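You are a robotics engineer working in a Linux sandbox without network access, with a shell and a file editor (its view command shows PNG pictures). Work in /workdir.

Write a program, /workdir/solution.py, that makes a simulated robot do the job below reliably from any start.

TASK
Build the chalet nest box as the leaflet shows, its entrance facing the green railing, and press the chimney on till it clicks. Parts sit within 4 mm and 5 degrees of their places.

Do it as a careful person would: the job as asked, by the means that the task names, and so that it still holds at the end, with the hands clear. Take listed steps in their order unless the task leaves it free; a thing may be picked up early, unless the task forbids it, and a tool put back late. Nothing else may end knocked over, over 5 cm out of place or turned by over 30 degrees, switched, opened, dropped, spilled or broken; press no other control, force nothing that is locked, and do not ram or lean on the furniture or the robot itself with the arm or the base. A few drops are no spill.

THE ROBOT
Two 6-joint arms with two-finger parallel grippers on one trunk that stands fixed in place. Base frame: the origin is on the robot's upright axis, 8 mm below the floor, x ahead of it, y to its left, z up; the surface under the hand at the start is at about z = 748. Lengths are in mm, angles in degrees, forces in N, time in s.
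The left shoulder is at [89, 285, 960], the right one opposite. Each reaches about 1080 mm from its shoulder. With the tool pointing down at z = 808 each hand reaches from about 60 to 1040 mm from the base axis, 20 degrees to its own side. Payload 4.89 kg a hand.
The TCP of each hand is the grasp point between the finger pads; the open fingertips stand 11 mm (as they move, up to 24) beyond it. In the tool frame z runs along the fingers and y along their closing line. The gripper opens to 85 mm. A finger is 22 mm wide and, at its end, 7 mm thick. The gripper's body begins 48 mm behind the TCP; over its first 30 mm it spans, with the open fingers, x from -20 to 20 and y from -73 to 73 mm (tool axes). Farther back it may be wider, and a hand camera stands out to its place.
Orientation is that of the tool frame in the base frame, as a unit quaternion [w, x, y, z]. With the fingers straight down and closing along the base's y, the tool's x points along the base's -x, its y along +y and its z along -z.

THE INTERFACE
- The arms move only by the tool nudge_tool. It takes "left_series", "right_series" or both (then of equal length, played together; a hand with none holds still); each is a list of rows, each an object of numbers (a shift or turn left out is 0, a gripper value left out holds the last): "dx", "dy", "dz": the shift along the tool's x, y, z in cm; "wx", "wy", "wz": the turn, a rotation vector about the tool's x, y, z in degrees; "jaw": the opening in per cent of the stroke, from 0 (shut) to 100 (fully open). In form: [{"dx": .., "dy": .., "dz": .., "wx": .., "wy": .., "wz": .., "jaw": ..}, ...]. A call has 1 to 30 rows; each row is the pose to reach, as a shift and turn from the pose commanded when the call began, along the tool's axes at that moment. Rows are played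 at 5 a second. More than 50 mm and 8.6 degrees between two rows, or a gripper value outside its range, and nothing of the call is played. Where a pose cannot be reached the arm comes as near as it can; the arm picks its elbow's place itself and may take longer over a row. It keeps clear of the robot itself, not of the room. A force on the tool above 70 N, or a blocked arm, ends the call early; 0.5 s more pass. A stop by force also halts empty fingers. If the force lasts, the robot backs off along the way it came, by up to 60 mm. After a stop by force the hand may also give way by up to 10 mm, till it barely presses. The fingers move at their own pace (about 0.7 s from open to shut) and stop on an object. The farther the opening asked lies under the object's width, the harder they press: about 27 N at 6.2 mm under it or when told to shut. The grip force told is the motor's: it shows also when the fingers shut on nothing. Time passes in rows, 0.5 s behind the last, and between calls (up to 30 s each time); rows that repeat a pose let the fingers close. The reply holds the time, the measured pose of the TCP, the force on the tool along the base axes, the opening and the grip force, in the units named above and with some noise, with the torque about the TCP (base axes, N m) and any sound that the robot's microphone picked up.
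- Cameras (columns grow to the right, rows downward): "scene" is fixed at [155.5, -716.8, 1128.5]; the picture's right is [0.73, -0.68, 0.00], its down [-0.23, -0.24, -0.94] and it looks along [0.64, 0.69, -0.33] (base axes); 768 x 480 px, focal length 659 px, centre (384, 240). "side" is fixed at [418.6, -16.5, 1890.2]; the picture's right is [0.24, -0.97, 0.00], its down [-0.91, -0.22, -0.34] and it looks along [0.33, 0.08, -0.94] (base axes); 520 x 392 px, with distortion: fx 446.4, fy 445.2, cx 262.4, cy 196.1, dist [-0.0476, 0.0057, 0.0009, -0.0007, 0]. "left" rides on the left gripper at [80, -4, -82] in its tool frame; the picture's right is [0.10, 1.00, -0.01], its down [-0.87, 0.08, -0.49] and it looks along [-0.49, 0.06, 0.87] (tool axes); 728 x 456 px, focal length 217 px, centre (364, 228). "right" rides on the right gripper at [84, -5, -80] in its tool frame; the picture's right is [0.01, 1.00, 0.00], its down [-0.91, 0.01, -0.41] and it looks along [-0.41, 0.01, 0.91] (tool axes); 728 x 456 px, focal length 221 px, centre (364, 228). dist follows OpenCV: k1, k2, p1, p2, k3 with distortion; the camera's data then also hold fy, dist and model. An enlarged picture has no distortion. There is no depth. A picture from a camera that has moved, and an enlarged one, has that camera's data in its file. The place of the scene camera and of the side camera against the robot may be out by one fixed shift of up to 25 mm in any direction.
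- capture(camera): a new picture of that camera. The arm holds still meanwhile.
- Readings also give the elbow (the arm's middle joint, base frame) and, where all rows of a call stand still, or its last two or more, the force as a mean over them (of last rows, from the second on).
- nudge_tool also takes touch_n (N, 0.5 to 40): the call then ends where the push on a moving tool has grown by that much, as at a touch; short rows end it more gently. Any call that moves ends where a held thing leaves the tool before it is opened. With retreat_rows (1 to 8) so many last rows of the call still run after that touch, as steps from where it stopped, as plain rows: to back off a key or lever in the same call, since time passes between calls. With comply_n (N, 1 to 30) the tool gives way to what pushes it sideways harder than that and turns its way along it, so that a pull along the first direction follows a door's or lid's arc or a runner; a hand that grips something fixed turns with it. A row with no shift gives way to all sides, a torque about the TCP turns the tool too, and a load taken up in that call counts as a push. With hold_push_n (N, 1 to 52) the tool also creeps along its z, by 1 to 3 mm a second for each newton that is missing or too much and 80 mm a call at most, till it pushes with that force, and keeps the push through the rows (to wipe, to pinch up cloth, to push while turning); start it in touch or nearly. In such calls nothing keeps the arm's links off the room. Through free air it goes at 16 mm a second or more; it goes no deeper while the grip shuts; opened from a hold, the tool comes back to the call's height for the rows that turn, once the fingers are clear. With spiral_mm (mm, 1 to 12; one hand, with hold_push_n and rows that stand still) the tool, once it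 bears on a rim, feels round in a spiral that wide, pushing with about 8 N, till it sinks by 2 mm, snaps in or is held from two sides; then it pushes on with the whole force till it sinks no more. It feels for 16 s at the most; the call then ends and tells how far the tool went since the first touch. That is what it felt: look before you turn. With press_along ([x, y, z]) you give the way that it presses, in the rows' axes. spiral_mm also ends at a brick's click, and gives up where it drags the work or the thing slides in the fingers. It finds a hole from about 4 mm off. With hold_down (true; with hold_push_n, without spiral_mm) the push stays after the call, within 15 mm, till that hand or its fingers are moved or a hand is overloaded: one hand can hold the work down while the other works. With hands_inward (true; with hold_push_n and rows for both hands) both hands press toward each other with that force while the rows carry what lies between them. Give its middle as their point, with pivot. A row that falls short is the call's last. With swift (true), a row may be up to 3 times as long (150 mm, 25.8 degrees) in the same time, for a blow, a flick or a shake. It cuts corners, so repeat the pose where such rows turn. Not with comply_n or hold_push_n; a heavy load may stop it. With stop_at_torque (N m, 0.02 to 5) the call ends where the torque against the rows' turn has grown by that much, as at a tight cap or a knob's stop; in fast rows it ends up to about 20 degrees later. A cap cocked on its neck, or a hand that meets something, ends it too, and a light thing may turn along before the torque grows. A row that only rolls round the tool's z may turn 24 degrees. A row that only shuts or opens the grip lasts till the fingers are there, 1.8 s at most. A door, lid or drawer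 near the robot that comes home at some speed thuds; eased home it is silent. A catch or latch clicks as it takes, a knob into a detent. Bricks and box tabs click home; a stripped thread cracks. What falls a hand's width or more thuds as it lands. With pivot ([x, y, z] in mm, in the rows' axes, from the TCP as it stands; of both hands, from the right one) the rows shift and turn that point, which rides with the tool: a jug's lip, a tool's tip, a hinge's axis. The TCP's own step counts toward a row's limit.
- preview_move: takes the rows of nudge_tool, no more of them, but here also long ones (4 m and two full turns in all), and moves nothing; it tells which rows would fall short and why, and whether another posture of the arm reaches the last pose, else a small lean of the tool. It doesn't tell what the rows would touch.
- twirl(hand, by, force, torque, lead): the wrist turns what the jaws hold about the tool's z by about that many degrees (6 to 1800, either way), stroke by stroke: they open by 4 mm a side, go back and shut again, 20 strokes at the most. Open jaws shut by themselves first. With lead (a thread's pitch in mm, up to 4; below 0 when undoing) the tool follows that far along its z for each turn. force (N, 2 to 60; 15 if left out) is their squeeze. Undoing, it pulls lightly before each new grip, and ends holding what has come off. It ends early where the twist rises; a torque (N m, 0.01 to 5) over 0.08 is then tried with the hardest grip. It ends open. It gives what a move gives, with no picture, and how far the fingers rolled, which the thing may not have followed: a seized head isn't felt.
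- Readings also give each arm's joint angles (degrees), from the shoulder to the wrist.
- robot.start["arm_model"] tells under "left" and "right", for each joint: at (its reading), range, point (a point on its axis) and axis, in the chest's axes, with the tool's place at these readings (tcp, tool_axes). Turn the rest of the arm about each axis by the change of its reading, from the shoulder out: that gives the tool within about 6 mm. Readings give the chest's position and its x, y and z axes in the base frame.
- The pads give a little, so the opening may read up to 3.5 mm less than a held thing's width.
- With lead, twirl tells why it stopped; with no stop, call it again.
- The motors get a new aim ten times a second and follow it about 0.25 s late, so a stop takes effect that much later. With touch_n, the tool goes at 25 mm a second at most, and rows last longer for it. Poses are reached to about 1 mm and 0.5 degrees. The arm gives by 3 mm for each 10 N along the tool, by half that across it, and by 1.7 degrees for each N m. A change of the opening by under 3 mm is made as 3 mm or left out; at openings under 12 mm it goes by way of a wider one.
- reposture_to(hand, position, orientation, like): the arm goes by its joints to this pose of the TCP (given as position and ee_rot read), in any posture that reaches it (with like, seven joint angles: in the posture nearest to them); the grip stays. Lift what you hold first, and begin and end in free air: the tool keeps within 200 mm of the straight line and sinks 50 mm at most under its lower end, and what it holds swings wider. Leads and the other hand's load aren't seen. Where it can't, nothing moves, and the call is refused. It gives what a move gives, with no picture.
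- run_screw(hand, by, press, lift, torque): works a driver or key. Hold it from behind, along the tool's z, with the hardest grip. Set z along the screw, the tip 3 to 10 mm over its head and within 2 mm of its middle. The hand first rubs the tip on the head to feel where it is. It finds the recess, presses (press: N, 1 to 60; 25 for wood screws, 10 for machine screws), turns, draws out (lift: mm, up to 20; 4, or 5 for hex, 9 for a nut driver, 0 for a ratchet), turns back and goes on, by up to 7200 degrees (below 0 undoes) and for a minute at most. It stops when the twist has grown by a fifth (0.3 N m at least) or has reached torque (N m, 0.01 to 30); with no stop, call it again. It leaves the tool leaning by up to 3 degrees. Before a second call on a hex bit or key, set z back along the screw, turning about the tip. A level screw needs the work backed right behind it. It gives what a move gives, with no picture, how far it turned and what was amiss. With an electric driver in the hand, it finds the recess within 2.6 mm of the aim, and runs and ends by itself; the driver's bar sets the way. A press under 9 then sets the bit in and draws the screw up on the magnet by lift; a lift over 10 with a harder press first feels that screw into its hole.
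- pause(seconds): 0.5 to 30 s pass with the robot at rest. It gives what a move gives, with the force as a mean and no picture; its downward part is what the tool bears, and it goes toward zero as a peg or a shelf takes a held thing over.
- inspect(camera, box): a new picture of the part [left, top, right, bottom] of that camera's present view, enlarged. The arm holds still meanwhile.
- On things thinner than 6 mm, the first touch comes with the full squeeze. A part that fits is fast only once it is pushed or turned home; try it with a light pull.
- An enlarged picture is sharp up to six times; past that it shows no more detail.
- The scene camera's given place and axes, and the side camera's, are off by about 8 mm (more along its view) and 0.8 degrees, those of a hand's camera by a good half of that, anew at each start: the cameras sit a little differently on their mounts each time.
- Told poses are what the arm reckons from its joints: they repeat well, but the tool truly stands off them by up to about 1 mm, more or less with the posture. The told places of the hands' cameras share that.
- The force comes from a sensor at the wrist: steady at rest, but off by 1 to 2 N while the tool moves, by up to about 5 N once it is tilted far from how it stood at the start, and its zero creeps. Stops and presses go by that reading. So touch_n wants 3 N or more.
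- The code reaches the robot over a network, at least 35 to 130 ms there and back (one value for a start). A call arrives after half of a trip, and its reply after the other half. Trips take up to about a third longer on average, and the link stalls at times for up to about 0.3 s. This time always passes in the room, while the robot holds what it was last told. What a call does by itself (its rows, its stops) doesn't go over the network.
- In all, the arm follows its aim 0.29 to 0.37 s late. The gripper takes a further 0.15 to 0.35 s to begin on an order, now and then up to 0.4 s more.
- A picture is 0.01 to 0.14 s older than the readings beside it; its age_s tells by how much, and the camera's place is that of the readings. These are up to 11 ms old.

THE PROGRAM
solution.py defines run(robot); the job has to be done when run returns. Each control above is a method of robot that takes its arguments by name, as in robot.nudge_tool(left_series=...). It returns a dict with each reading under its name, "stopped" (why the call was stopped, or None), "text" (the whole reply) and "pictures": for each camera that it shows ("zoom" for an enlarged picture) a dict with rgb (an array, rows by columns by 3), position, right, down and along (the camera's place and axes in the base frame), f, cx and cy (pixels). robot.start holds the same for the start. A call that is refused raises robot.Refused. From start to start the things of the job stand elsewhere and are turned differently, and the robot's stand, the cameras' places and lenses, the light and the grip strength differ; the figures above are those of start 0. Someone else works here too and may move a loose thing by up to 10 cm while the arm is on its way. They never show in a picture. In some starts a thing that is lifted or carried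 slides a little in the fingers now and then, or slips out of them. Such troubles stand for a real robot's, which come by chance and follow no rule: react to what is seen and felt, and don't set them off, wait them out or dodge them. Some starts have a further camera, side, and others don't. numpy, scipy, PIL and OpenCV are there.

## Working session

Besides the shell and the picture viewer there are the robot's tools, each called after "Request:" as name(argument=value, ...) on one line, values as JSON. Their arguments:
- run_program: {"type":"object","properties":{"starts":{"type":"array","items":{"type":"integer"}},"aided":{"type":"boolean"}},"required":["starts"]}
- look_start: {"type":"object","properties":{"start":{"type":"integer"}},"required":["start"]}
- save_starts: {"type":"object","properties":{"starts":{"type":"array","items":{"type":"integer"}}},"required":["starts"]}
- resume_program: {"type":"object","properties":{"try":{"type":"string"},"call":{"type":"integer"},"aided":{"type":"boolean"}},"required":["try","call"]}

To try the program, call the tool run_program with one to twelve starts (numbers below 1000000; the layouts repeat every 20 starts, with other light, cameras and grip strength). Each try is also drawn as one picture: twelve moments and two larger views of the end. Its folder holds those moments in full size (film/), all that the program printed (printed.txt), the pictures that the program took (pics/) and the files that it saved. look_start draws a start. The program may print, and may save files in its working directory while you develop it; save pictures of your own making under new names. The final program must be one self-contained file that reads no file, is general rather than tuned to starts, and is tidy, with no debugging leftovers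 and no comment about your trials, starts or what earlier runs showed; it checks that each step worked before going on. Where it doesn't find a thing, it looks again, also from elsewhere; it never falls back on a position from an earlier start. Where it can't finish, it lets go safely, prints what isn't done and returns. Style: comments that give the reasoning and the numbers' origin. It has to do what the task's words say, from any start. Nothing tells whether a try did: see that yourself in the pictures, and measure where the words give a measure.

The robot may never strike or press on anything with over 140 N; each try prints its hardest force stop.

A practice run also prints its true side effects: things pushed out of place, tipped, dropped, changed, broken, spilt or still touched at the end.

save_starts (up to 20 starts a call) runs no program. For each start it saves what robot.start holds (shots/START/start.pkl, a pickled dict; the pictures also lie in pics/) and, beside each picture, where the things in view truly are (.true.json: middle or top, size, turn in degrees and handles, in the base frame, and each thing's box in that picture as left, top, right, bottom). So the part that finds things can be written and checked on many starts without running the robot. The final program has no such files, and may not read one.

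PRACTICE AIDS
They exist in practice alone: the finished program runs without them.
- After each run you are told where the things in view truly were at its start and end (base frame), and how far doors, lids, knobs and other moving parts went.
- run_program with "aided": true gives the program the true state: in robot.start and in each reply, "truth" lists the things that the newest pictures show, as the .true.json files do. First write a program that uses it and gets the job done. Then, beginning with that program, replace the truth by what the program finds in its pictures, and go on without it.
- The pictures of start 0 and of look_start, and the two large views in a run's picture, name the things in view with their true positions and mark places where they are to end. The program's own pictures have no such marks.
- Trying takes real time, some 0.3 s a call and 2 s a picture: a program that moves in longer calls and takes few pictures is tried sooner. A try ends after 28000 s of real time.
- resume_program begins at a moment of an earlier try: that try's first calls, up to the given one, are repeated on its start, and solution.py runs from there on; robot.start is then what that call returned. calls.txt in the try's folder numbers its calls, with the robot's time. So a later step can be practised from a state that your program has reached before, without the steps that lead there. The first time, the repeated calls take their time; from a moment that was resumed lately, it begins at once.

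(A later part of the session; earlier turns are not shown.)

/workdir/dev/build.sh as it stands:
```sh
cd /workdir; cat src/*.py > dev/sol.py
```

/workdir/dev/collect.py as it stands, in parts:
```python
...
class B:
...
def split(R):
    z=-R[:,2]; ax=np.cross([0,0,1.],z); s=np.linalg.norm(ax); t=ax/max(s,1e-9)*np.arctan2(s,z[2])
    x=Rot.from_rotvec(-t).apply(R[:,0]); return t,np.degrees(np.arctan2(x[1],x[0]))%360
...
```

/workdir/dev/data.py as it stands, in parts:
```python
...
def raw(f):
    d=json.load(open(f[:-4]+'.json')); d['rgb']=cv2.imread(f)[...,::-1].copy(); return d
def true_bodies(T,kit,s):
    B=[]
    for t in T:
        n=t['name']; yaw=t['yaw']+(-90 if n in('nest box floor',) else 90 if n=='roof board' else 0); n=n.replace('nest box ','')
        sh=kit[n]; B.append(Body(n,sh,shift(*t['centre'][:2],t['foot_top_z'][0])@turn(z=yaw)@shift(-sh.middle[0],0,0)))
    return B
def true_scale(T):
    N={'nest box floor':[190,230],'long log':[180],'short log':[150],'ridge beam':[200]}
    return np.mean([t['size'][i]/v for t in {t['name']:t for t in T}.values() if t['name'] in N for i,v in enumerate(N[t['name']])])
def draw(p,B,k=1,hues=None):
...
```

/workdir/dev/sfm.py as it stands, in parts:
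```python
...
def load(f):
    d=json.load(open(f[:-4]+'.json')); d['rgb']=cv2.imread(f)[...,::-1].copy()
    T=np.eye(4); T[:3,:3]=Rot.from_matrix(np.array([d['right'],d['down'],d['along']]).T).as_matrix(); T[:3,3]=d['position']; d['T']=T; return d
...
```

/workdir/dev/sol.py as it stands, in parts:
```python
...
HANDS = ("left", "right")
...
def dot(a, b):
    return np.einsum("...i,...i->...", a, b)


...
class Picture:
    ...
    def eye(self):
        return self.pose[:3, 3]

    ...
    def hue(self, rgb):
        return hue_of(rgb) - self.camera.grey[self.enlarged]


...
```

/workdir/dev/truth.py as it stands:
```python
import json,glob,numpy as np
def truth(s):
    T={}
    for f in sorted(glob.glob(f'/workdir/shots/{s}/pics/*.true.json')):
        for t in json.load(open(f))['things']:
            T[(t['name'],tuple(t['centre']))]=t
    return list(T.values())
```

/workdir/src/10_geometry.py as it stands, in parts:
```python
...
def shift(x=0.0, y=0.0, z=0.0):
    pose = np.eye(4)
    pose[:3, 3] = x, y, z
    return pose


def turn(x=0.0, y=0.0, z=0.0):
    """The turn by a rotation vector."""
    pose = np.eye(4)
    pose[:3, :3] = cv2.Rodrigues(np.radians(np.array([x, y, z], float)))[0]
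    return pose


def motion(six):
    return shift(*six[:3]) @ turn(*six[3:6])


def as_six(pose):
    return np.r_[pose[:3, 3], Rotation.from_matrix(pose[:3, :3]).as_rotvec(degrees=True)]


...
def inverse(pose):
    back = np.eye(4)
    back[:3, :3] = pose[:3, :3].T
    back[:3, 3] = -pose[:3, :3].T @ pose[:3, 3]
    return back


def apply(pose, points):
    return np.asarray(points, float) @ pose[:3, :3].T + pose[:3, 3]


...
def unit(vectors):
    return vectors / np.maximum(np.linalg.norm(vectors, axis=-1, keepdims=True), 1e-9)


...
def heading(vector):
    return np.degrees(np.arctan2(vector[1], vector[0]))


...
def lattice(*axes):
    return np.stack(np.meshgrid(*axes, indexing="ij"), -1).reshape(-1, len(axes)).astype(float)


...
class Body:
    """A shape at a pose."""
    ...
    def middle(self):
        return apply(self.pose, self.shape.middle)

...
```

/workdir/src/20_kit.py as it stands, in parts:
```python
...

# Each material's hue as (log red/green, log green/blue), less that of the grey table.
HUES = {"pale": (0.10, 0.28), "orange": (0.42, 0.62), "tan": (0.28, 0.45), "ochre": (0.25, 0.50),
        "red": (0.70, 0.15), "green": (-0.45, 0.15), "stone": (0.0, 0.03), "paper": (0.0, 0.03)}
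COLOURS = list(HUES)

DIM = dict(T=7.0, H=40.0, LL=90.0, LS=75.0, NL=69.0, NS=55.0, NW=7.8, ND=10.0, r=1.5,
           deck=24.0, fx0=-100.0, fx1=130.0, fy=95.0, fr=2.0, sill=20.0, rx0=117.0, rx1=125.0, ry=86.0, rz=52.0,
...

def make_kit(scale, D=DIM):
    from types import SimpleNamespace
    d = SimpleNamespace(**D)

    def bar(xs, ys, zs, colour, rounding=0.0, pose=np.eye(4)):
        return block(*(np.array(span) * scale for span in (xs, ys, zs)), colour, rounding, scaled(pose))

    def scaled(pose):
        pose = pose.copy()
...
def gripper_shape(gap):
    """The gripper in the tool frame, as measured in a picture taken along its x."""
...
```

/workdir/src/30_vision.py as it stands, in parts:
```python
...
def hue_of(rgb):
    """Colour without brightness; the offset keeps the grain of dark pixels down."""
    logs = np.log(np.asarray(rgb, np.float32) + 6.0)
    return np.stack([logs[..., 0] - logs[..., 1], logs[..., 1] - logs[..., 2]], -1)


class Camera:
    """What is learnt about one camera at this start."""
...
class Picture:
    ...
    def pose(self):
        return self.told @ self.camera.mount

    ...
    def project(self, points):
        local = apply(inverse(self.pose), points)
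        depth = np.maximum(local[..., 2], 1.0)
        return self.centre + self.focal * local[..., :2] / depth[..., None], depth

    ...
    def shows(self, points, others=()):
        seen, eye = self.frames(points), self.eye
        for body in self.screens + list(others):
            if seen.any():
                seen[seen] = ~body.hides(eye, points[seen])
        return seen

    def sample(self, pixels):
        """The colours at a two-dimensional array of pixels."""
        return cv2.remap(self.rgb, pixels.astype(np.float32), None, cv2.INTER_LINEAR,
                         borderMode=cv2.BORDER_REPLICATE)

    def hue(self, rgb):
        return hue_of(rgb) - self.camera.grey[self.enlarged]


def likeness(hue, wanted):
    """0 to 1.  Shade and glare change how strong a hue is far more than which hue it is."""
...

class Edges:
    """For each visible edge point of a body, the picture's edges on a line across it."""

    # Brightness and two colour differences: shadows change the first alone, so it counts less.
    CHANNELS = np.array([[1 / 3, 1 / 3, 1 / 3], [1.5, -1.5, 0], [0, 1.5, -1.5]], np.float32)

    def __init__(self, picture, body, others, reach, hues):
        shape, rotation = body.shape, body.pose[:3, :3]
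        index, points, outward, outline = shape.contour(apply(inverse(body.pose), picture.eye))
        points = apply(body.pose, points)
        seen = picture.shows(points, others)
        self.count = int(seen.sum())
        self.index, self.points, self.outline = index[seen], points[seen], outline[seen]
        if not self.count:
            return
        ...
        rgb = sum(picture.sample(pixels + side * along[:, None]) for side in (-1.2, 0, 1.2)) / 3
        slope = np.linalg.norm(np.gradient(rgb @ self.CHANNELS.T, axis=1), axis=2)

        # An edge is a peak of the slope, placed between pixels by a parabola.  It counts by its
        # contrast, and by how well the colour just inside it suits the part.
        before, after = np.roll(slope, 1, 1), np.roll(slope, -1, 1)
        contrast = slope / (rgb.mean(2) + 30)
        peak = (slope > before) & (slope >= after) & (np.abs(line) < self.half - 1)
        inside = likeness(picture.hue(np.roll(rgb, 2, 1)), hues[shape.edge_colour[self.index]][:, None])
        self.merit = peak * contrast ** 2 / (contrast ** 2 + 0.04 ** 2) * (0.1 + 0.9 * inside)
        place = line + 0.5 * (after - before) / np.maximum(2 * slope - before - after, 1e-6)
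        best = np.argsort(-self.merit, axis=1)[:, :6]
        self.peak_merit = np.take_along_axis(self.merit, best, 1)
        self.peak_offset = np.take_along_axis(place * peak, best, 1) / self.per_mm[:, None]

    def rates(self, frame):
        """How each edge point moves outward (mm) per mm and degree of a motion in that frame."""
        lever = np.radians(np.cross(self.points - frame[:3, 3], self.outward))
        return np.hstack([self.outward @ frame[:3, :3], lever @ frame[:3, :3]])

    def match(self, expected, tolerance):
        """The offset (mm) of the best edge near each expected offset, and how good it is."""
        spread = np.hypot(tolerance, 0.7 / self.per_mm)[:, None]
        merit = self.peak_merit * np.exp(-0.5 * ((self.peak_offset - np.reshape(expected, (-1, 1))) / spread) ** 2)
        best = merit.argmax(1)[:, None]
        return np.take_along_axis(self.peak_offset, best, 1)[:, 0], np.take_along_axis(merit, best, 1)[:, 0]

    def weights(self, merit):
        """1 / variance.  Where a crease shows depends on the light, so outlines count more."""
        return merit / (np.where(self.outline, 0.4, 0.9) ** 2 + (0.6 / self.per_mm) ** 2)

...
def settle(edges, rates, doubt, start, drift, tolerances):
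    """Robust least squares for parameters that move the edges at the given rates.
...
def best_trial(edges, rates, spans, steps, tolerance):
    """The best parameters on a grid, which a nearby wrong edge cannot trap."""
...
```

View /workdir/v/a.jpg

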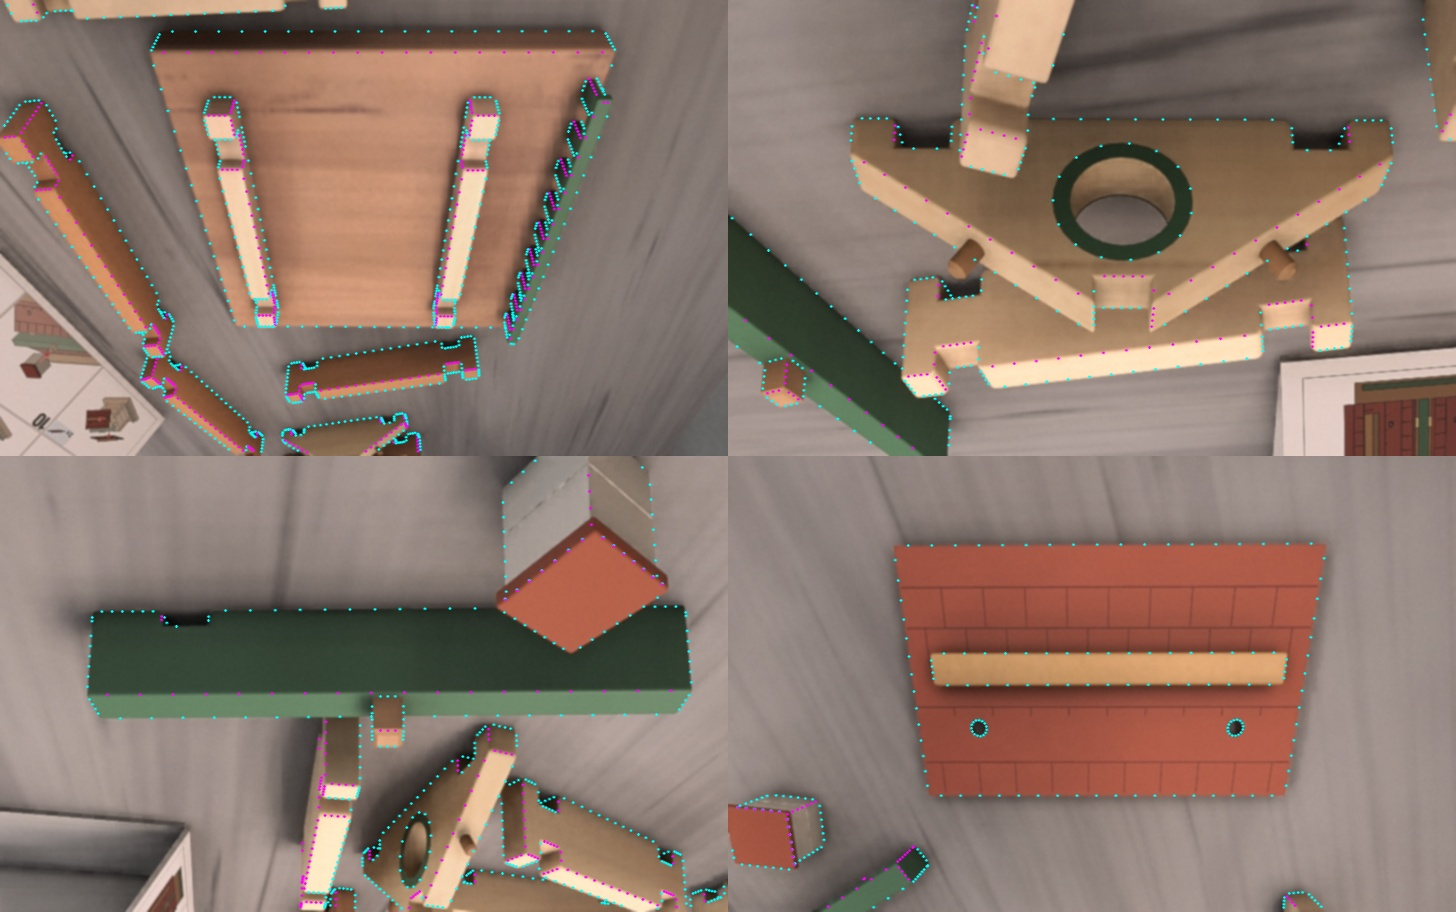

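```bash
cd /workdir; python3 - <<'E'
import re
s=open('src/20_kit.py').read()
a=s.index('DIM = dict('); b=s.index('def make_kit')
s=s[:a]+'''DIM = dict(T=7.0, H=40.0, LL=90.0, LS=75.0, NL=68.0, NS=55.0, NW=7.8, ND=10.2, r=2.0,
           deck=26.0, fx0=-100.0, fx1=130.0, fy=95.0, fr=2.5, sill=20.0, rx0=118.5, rx1=125.5, ry=85.0, rz=53.0,
           ge=12.2, gt=59.5, gn=51.0, gr=1.0, hz=27.3, hr=19.0, rl=100.0, rh=32.0, rn=6.0, rr=1.0, tw=5.0, th=45.0,
           bl=100.0, bw=58.0, bt=8.0, br=0.5, al=85.0, a0=-13.0, a1=1.0, ah=22.0, ar=1.5, hy=22.0, hx=68.0, hd=4.0,
           cw=14.0, ch=33.0, kw=16.0, kh=37.0)


'''+s[b:]
open('src/20_kit.py','w').write(s)
E
sh dev/build.sh; cat >> dev/data.py <<'E'
RUNS=['runs/004_start19']+sorted(glob.glob('runs/005_start*'))
def load_run(d):
    n=int(d.split('start')[1]); cams={h:Camera() for h in HANDS}; P=[]
    st={}
    for h in HANDS:
        import pickle
        p=Picture(raw(f'{d}/pics/000_{h}.png'),cams[h],False); pos=pickle.load(open(f'shots/{n%20}/start.pkl','rb'))[h+'_position']
        st[h]=inverse(p.told)@shift(*pos)@turn(y=180)
    g=gripper_shape(85); nz=0
    for f in sorted(glob.glob(d+'/pics/*.png')):
        b=os.path.basename(f)[:-4]; i,c=b.split('_')
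        if i=='000' or c=='scene': continue
        z=c=='zoom'
        if z: c=HANDS[nz//5]; nz+=1
        p=Picture(raw(f),cams[c],z); p.screens=[Body('hand',g,p.told@st[c],4)]; p.hand=c; p.name=b; P.append(p)
    return n,cams,P
E
cat > dev/cal0.py <<'E'
from data import *
import pickle
sol.likeness=lambda h,w: np.ones(h.shape[:-1])
H=np.array(list(HUES.values())); out={}
for d in RUNS:
    n,cams,P=load_run(d); T=truth(n%20); s=true_scale(T); kit=make_kit(s); B=true_bodies(T,kit,s)
    for c in cams.values(): c.grey={True:0,False:0}
    for h,c in cams.items():
        for it,reach in enumerate([20,8,3]):
            E=[];R=[];M=np.eye(6)*1e-3;V=np.zeros(6)
            for p in P:
                if p.hand!=h: continue
                e=[Edges(p,b,[o for o in B if o is not b] if it else [],reach,H) for b in B]; e=[x for x in e if x.count>5]; r=[-x.rates(p.pose) for x in e]; E+=e;R+=r
                if it==0:
                    x=best_trial(e,[q[:,:2] for q in r],np.array([20,20]),[2,2],2); x=settle(e,r,np.array([20,20,10,1,1,1.]),np.r_[x,0,0,0,0],np.zeros(6),[3,2,1.5,1])
                    for a,q in zip(e,r):
                        o,m=a.match(q@x,1); w=q.T*a.weights(m); M+=w@q; V+=w@o
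            x=np.linalg.solve(M,V) if it==0 else settle(E,R,np.array([20,20,20,3,3,3.]),np.zeros(6),np.zeros(6),[reach/4,reach/4,reach/6,reach/8,reach/8])
            c.mount=c.mount@motion(x)
    hu={}
    for h,c in cams.items():
        for z in(False,True):
            Q=[p for p in P if p.hand==h and p.enlarged==z]; G=np.c_[lattice(np.arange(-200,100,10),np.arange(-450,450,10))+B[0].middle[:2],np.full(2700,B[0].pose[2,3])]
            c.grey[z]=np.median(np.vstack([hue_of(p.sample(p.project(G[p.shows(G,B)])[0][None]))[0] for p in Q]),0)
            acc={}
            for p in Q:
                for b in B:
                    pts=apply(b.pose,b.shape.skin+.5*b.shape.skin_normal); nr=b.shape.skin_normal@b.pose[:3,:3].T; m=(dot(nr,unit(p.eye-pts))>.3)&p.shows(pts,[o for o in B if o is not b]+[Body('',b.shape,b.pose,0)])
                    if not m.any(): continue
                    rgb=p.sample(p.project(pts[m])[0][None])[0]
                    for col,v,up,r in zip(b.shape.skin_colour[m],p.hue(rgb),nr[m,2],rgb): acc.setdefault((('gable' if 'gable' in b.kind else 'sill' if b.kind=='floor' and col==0 else 'cap' if b.kind=='chimney' and col==4 else COLOURS[col]),up>.5),[]).append(np.r_[v,r.max()])
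            hu[h,z]={k:np.array(v) for k,v in acc.items()}
    print(n,round(s,3),[as_six(c.mount).round(1).tolist() for c in cams.values()],[np.round(list(c.grey.values()),2).astype(float).round(2).tolist() for c in cams.values()],flush=True)
    out[d]=dict(mount={h:c.mount for h,c in cams.items()},grey={h:c.grey for h,c in cams.items()},hu=hu)
pickle.dump(out,open('dev/cal0.pkl','wb'))
E
time python3 dev/cal0.py
cat > dev/huep.py <<'E'
import pickle,numpy as np,cv2
o=pickle.load(open('dev/cal0.pkl','rb')); im=np.full((1000,1100,3),255,np.uint8)
C=dict(pale=(0,200,200),gable=(200,150,0),sill=(200,0,200),orange=(0,128,255),tan=(30,70,120),ochre=(255,0,0),red=(0,0,255),cap=(120,0,160),green=(0,160,0),stone=(100,100,100))
f=lambda v:(int(400+v[0]*550),int(850-v[1]*550))
for a in np.arange(-.6,1.5,.2): cv2.line(im,f((a,-1)),f((a,2)),(220,)*3); cv2.line(im,f((-1,a)),f((2,a)),(220,)*3); cv2.putText(im,'%.1f'%a,f((a,-.24)),0,.4,0); cv2.putText(im,'%.1f'%a,f((-.7,a)),0,.4,0)
A={}
for d,r in o.items():
    for k,acc in r['hu'].items():
        for (c,up),v in acc.items():
            if len(v)>5: m=np.median(v,0); A.setdefault((c,up),[]).append(m); cv2.circle(im,f(m),3,C[c],-1 if up else 1)
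for i,(c,col) in enumerate(C.items()): cv2.putText(im,c,(60,20+20*i),0,.6,col,2)
for k,v in sorted(A.items()): print(k[0],int(k[1]),np.mean(v,0).round(2),np.std(v,0).round(2),np.max(v,0)[2].round())
cv2.imwrite('v/a.png',im)
E
python3 dev/huep.py
```

```text
19 1.048 [[5.0, -1.3, -0.9, 0.3, 0.1, -0.9], [-5.3, -4.9, -2.3, -0.2, 0.1, -0.3]] [[[0.04, 0.09], [0.1, 0.09]], [[0.02, 0.06], [0.07, 0.05]]]
0 0.982 [[-2.8, -1.3, -8.3, -0.3, -0.5, 0.0], [-5.7, 4.5, -11.0, -0.3, -0.6, 0.3]] [[[0.07, 0.04], [0.04, 0.07]], [[0.1, 0.04], [-0.01, 0.14]]]
1 0.991 [[2.4, 0.6, 6.1, -0.0, -0.1, -0.2], [-1.0, -2.2, -6.3, -0.1, -0.2, 0.3]] [[[0.08, 0.01], [0.1, 0.07]], [[0.04, 0.01], [0.11, 0.03]]]
2 1.039 [[4.1, -0.8, 2.3, 0.0, 0.0, 0.0], [-3.0, -1.8, 0.7, 0.3, -0.0, 0.2]] [[[0.03, 0.06], [0.06, 0.04]], [[0.02, 0.04], [0.01, 0.07]]]
28 0.971 [[-1.0, 4.4, -4.0, 0.2, -0.6, 0.1], [2.6, -0.3, 1.9, 0.3, -0.3, 0.1]] [[[0.01, 0.1], [-0.01, 0.16]], [[0.04, 0.13], [0.07, 0.06]]]
29 0.939 [[-1.8, 3.1, 4.5, 0.0, 0.3, -0.4], [3.4, 1.0, -2.3, -0.1, -0.1, 0.1]] [[[0.04, 0.1], [0.06, 0.18]], [[0.06, 0.14], [0.08, 0.14]]]
3 0.943 [[7.4, -0.1, 4.8, -0.3, -0.3, -0.3], [0.8, 0.9, 7.4, 0.1, -0.2, -0.1]] [[[0.02, 0.05], [-0.04, 0.09]], [[0.06, 0.03], [0.0, 0.05]]]
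30 0.96 [[3.4, 5.4, 10.0, -0.0, 0.4, -0.1], [-0.9, -1.4, 2.8, 0.1, 0.1, 0.3]] [[[0.12, 0.08], [0.05, 0.14]], [[0.03, 0.03], [0.03, 0.03]]]
31 1.046 [[-1.1, -0.3, 2.5, 0.0, -0.2, -0.3], [-3.7, -1.4, 6.4, 0.1, -0.0, -0.0]] [[[0.08, 0.22], [-0.01, 0.2]], [[0.09, 0.23], [0.05, 0.14]]]
4 1.026 [[2.6, -4.5, 7.1, -0.2, -0.2, -0.4], [-0.1, -3.2, 4.7, -0.4, -0.0, 0.2]] [[[0.07, 0.01], [-0.03, 0.1]], [[0.04, 0.02], [-0.04, 0.09]]]
5 1.083 [[2.4, -3.2, 1.8, -0.1, -0.1, 0.5], [-1.2, -2.2, 5.7, -0.6, 0.2, 0.3]] [[[-0.01, 0.07], [0.04, 0.01]], [[-0.01, 0.07], [0.05, 0.05]]]
6 1.079 [[-0.1, -1.4, 4.6, -0.0, -0.1, 0.2], [2.1, -6.2, -3.8, 0.2, 0.0, -0.1]] [[[0.03, 0.03], [-0.07, 0.08]], [[0.04, 0.05], [0.03, 0.1]]]
7 0.968 [[7.9, 0.9, -12.3, -0.1, -0.1, 0.4], [-1.7, 1.9, 6.3, -0.2, -0.4, 0.1]] [[[0.07, 0.08], [0.09, 0.05]], [[-0.01, 0.03], [0.01, 0.1]]]
gable 0 [  0.13   0.19 109.46] [2.000e-02 6.000e-02 2.345e+01] 158.0
gable 1 [1.0000e-01 1.6000e-01 1.9942e+02] [2.000e-02 5.000e-02 2.708e+01] 254.0
green 0 [-0.26  0.21 55.02] [0.07 0.04 9.47] 79.0
green 1 [ -0.33   0.17 111.19] [ 0.05  0.04 19.35] 163.0
ochre 0 [ 0.35  0.29 80.4 ] [ 0.05  0.12 14.25] 112.0
ochre 1 [  0.21   0.27 168.97] [ 0.03  0.08 29.62] 224.0
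orange 0 [ 0.31  0.39 92.71] [ 0.04  0.09 15.27] 124.0
orange 1 [  0.25   0.36 188.02] [ 0.03  0.08 29.28] 252.0
pale 0 [  0.12   0.25 111.62] [ 0.03  0.05 21.38] 162.0
pale 1 [6.0000e-02 1.7000e-01 2.1904e+02] [ 0.03  0.04 28.06] 254.0
red 0 [3.600e-01 7.000e-02 7.358e+01] [ 0.09  0.08 16.96] 105.0
red 1 [5.6000e-01 8.0000e-02 1.3064e+02] [ 0.05  0.12 24.13] 174.0
sill 0 [  0.16   0.27 118.76] [ 0.04  0.08 21.28] 162.0
sill 1 [7.0000e-02 1.8000e-01 2.1986e+02] [ 0.03  0.05 25.1 ] 254.0
tan 0 [ 0.21  0.31 76.38] [ 0.03  0.09 13.45] 104.0
tan 1 [  0.19   0.28 163.06] [ 0.04  0.08 22.26] 205.0
real	0m29.547s
user	0m31.599s
sys	0m0.418s
```

View /workdir/v/a.png

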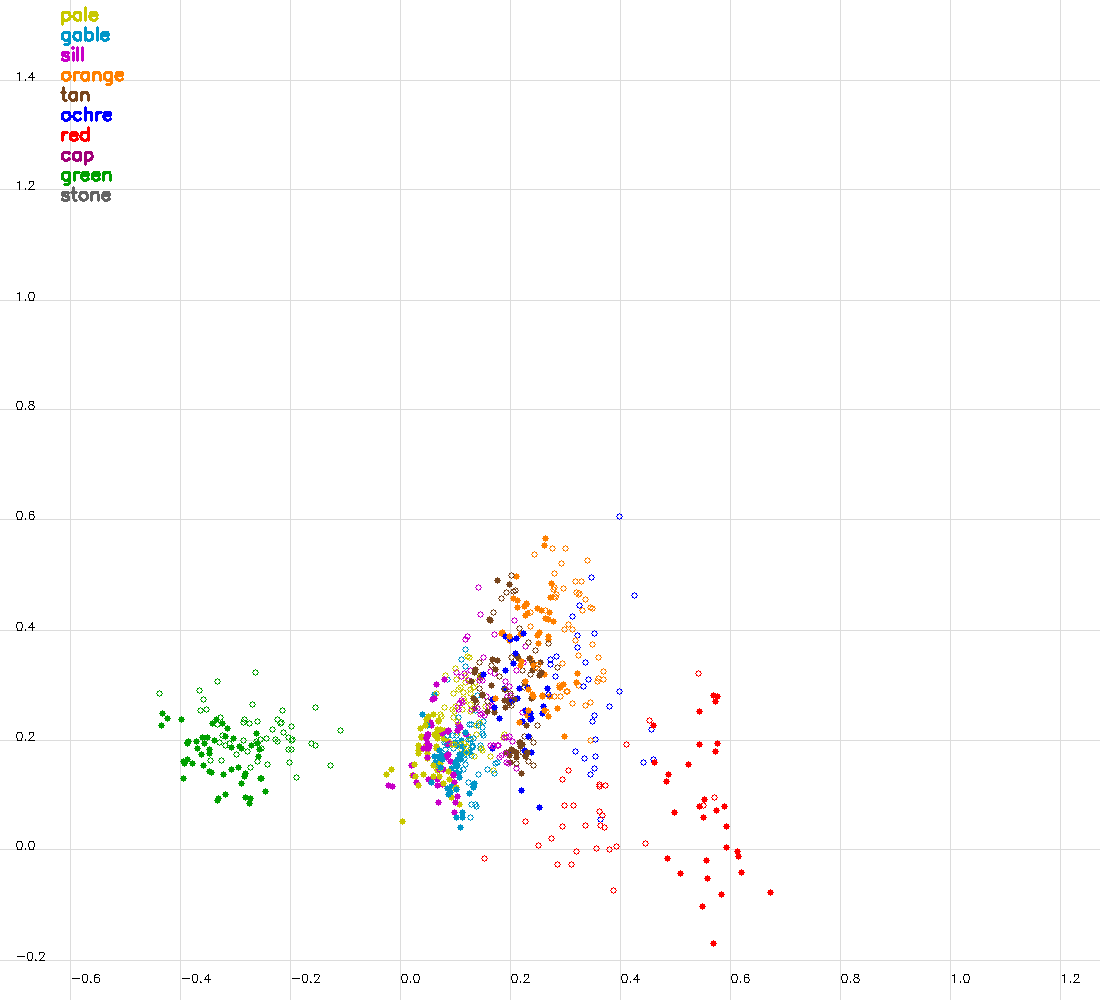

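```bash
cd /workdir; python3 - <<'E'
s=open('src/20_kit.py').read()
a=s.index("# Each material's hue"); b=s.index('DIM = dict(')
s=s[:a]+'''# A hue is (log red/green, log green/blue), less that of the grey table.  Each material has a
# sector of that plane: (least and most strength, least and most angle).  The sectors are wide,
# since light and paint vary; parts are told apart by their shape.
SECTORS = {"pale": (0.075, 0.50, 8, 112), "brown": (0.15, 1.00, 8, 82), "red": (0.24, 1.50, -30, 36),
           "green": (0.12, 1.00, 112, 195), "grey": (-1.0, 0.12, -400, 400)}
COLOURS = list(SECTORS)

'''+s[b:]
for o,n in [('"orange"','"brown"'),('"tan"','"brown"'),('"ochre"','"brown"'),('"stone"','"grey"')]: s=s.replace(o,n)
open('src/20_kit.py','w').write(s)
s=open('src/30_vision.py').read()
a=s.index("    def hue(self, rgb):"); b=s.index('class Edges:')
s=s[:a]+'''    def likeness(self, rgb, colour):
        """How well colours suit a material (its number in COLOURS), from 0 to 1."""
        least, most, first, last = np.moveaxis(np.array(list(SECTORS.values()), np.float32)[colour], -1, 0)
        hue = hue_of(rgb) - self.camera.grey[self.enlarged]
        strength = np.hypot(hue[..., 0], hue[..., 1])
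        angle = (np.degrees(np.arctan2(hue[..., 1], hue[..., 0])) + 90) % 360 - 90
        fits = (ramp(strength - least, 0.05) * ramp(most - strength, 0.05)
                * ramp(angle - first, 12) * ramp(last - angle, 12))
        # In strong light the tops of pale parts burn out and lose their hue.
        return np.maximum(fits, ramp(rgb[..., 1] - 238, 10) * (colour == COLOURS.index("pale")))


def ramp(value, width):
    """A soft step at 0."""
    return np.clip(value / width + 0.5, 0, 1)


'''+s[b:]
s=s.replace("others, reach, hues):","others, reach):").replace("likeness(picture.hue(np.roll(rgb, 2, 1)), hues[shape.edge_colour[self.index]][:, None])","picture.likeness(np.roll(rgb, 2, 1), shape.edge_colour[self.index][:, None])")
open('src/30_vision.py','w').write(s)
E
sh dev/build.sh; cat >> dev/data.py <<'E'
def load_cal(d):
    import pickle
    n,cams,P=load_run(d); c=pickle.load(open('dev/cal0.pkl','rb'))[d]
    for h in HANDS: cams[h].mount=c['mount'][h]; cams[h].grey=c['grey'][h]
    return n,cams,P
E
cat > dev/mask.py <<'E'
from data import *
import pickle
o=pickle.load(open('dev/cal0.pkl','rb'))
w=sorted((min(np.linalg.norm(np.median(o[d]['hu'][h,False][k,True],0)[:2]) for k in('gable','pale')),d,h) for d in o for h in HANDS)[:4]; print(w)
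rows=[]
for _,d,h in w:
    n,cams,P=load_cal(d); p=[p for p in P if p.hand==h][4]
    L=[p.likeness(p.rgb,i) for i in range(4)]
    m=np.clip(L[0][...,None]*[255,120,120]+L[1][...,None]*[0,130,130]+L[2][...,None]*[0,0,255]+L[3][...,None]*[0,255,0],0,255).astype(np.uint8)
    rows.append(np.hstack([draw(p,[]),m]))
cv2.imwrite('v/a.jpg',cv2.resize(np.vstack(rows),None,fx=.85,fy=.85,interpolation=cv2.INTER_AREA))
E
python3 dev/mask.py
```

```text
[(np.float32(0.11664822), 'runs/005_start31', 'left'), (np.float32(0.119063705), 'runs/005_start31', 'right'), (np.float32(0.12230533), 'runs/005_start7', 'left'), (np.float32(0.13990398), 'runs/005_start5', 'right')]
```

View /workdir/v/a.jpg

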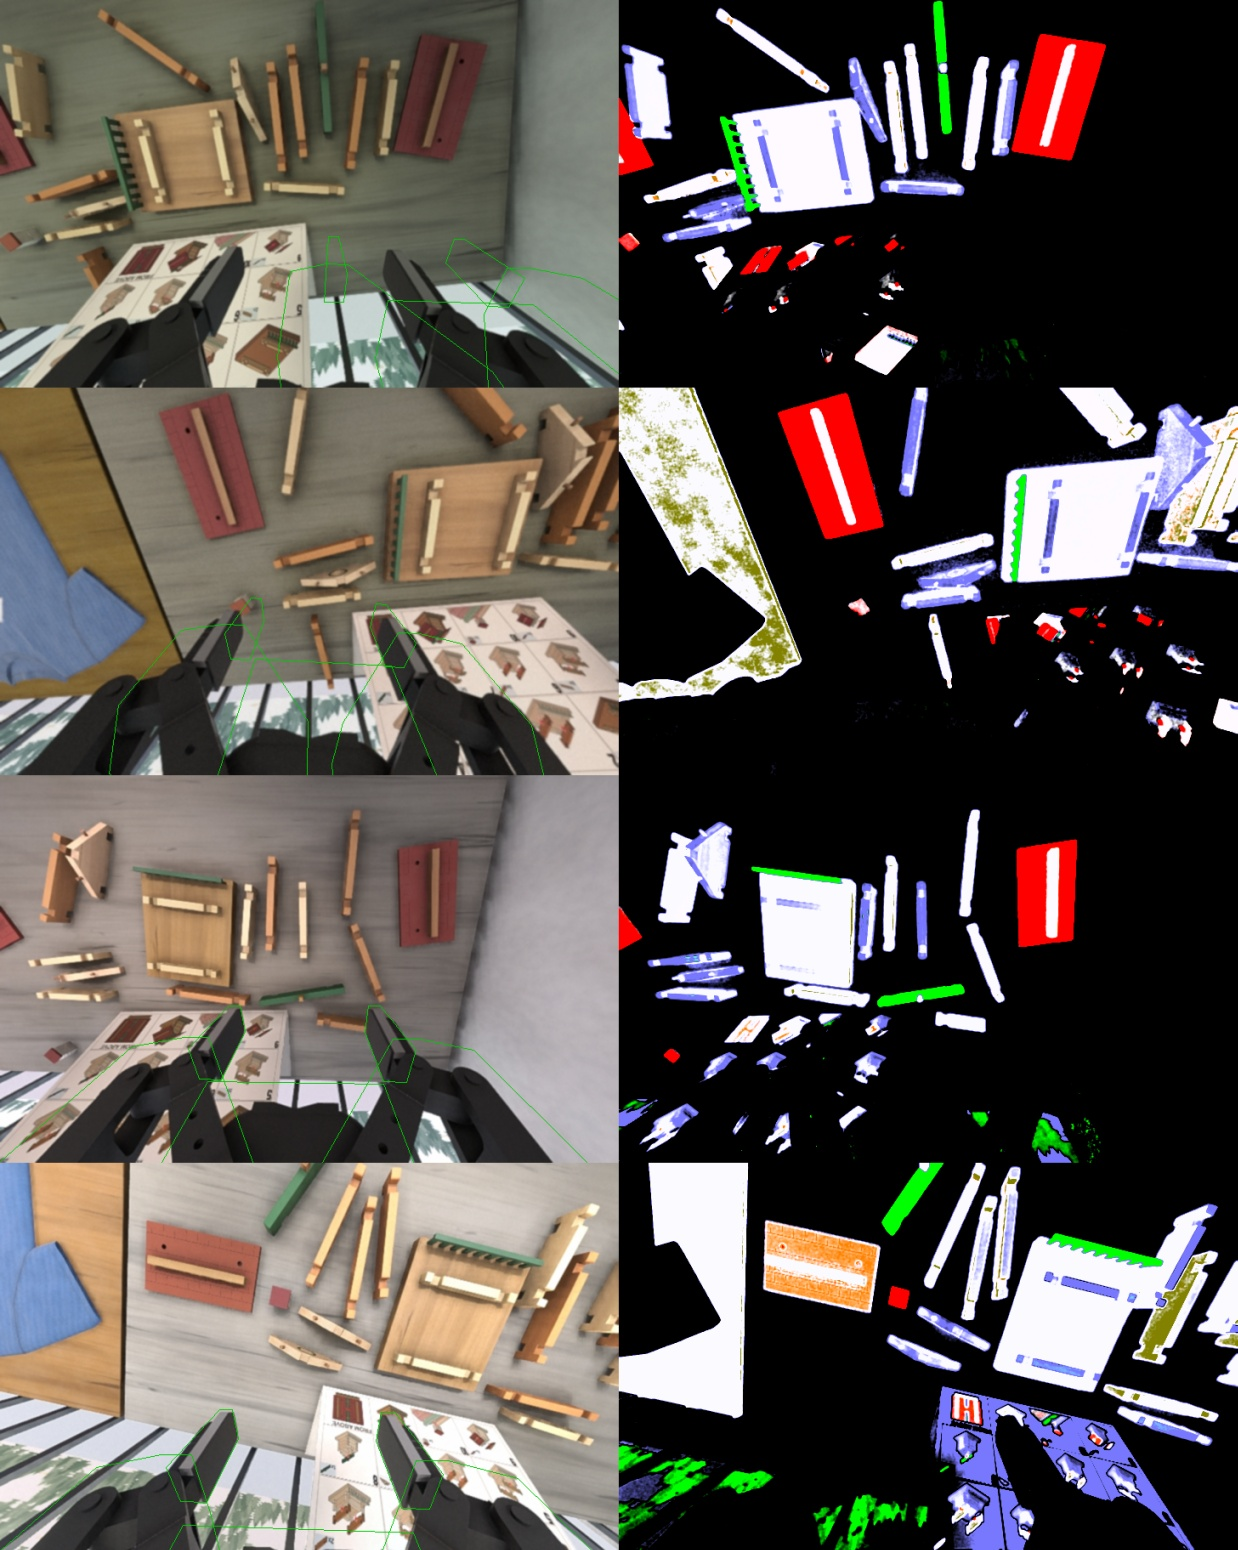

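```bash
cd /workdir; python3 - <<'E'
s=open('dev/data.py').read()
s=s.replace("        st[h]=inverse(p.told)@shift(*pos)","        if n>19: pos=p.told[:3,3]+[82,4,-82]\n        st[h]=inverse(p.told)@shift(*pos)")
open('dev/data.py','w').write(s)
E
cat > dev/mos.py <<'E'
from data import *
ims=[]
for d in [RUNS[i] for i in(0,1,3,4,10,11)]:
    n,cams,P=load_cal(d); z=truth(n%20)[0]['foot_top_z'][0]; k=2.5
    xs=np.arange(1400,100,-k); ys=np.arange(1100,-1000,-k); G=lattice(xs,ys,[z]); S=[]
    for p in P[:14]:
        c=p.sample(p.project(G)[0].reshape(len(xs),len(ys),2)); c[~p.shows(G).reshape(c.shape[:2])]=np.nan; S.append(c/np.nanmedian(c[150:350,250:650])*130)
    im=np.clip(np.nan_to_num(np.nanmedian(S,0)),0,255).astype(np.uint8)[...,::-1].copy()
    for x in range(200,1400,200):
        for y in range(-800,1100,200): cv2.drawMarker(im,(int((1100-y)/k),int((1400-x)/k)),(255,255,0),0,7 if y else 15)
    cv2.putText(im,str(n),(5,25),0,1,(0,255,255),2); ims.append(im)
cv2.imwrite('v/a.jpg',np.vstack([np.hstack(ims[i:i+2]) for i in(0,2,4)]))
E
python3 -W ignore dev/mos.py
```

```text
(no output)
```

View /workdir/v/a.jpg

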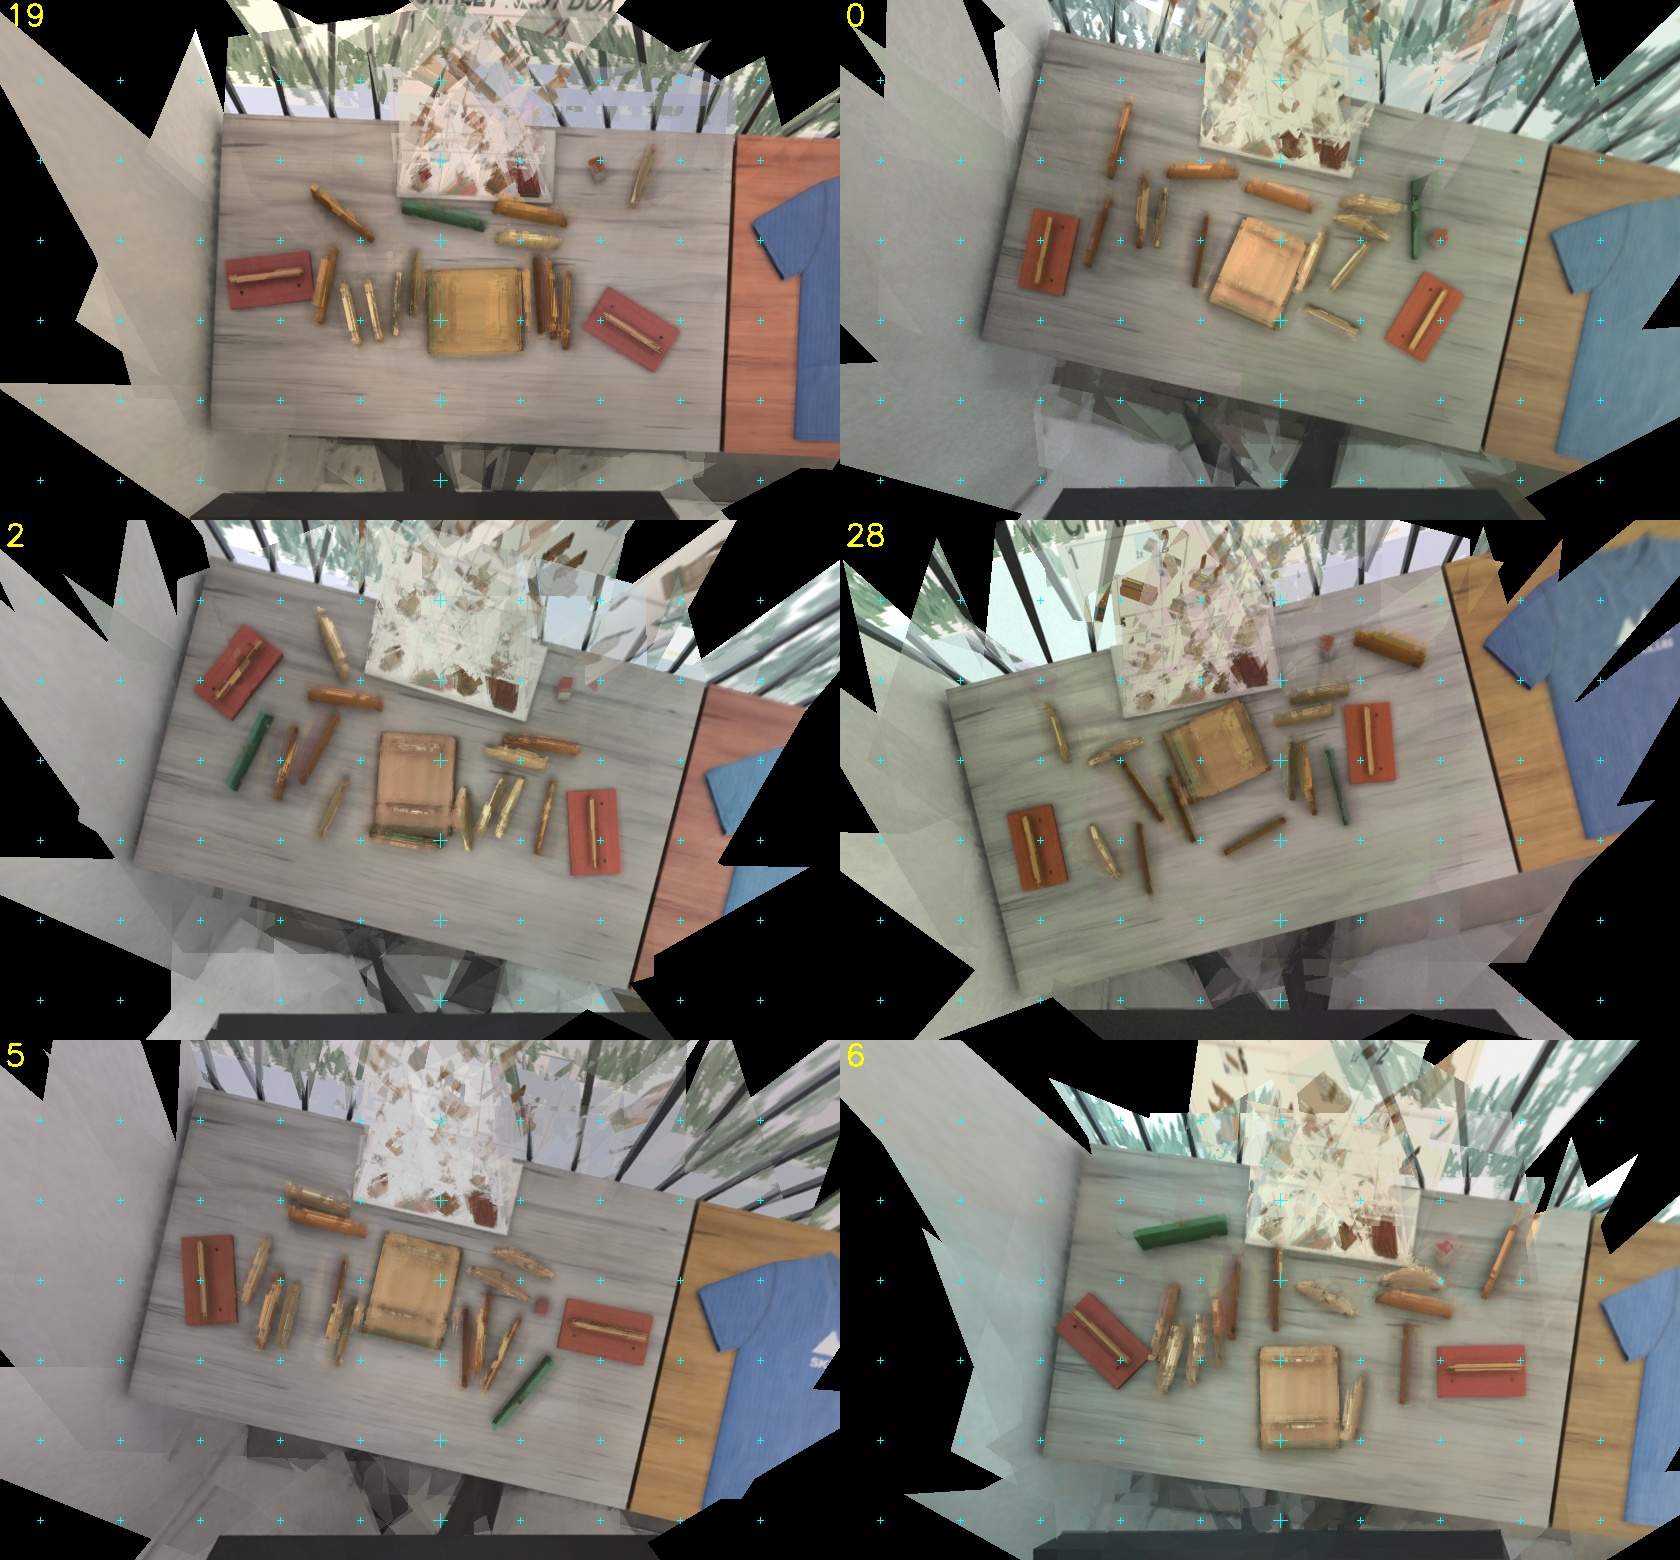

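```bash
cd /workdir; cat > dev/room.py <<'E'
from data import *
import pickle
n,cams,P=load_cal(RUNS[1]); z=748
def px(u,v): return np.array([1400-v*2.5,1100-(u-840)*2.5,z])
c=[px(1051,29),px(1548,142),px(1481,449),px(982,337)]; print([np.linalg.norm(c[i]-c[i-1]).round() for i in range(4)])
Tb=shift(*np.mean(c,0))@turn(z=heading(c[0]-c[1])-90); I=inverse(Tb)
def hit(p,u,v,z):
    r=p.pose[:3,:3]@np.r_[(np.array([u,v])-p.centre)/p.focal,1]; return p.eye+r*(z-p.eye[2])/r[2]
p=Picture(raw(RUNS[1]+'/pics/000_left.png'),cams['left'],False)
print('wall foot',apply(I,[hit(p,487,0,8),hit(p,466,50,8)]).round(),'table end',apply(I,[hit(p,577,103,z),hit(p,470,262,z)]).round())
sc=Picture(raw(RUNS[1]+'/pics/000_scene.png'),Camera(),False); sd=Picture(raw(RUNS[1]+'/pics/000_side.png'),Camera(),False)
for zz in(1020,1040,1060,1080): print(zz,apply(I,[hit(sc,385,49,zz),hit(sc,760,81,zz),hit(sd,400,25,zz),hit(sd,500,59,zz)])[:,:2].round().tolist())
# leaflet: ortho on a guessed plane in several views
ims=[]
L=Tb@shift(205,0,0)@turn(y=-58)
for p in [P[0],P[1],P[2],P[3],P[10],P[11]]:
    a=np.arange(340,-40,-1.); b=np.arange(250,-250,-1.); G=apply(L,lattice(a,b,[0])); im=p.sample(p.project(G)[0].reshape(len(a),len(b),2)).astype(np.uint8)[...,::-1].copy()
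    for x in range(0,340,50):
        for y in range(-200,250,50): cv2.drawMarker(im,(250-y,340-x),(255,0,0),0,5)
    ims.append(im)
cv2.imwrite('v/a.jpg',np.vstack([np.hstack(ims[:3]),np.hstack(ims[3:])]))
E
python3 -W ignore dev/room.py
```

```text
[np.float64(789.0), np.float64(1274.0), np.float64(786.0), np.float64(1279.0)]
wall foot [[-768.  658. -740.]
 [-613.  661. -740.]] table end [[-404.  641.    0.]
 [ -69.  651.    0.]]
1020 [[466.0, 731.0], [561.0, -264.0], [464.0, -98.0], [475.0, -342.0]]
1040 [[295.0, 434.0], [372.0, -377.0], [445.0, -99.0], [456.0, -337.0]]
1060 [[123.0, 138.0], [183.0, -490.0], [426.0, -100.0], [437.0, -332.0]]
1080 [[-48.0, -159.0], [-5.0, -603.0], [407.0, -101.0], [418.0, -328.0]]
```

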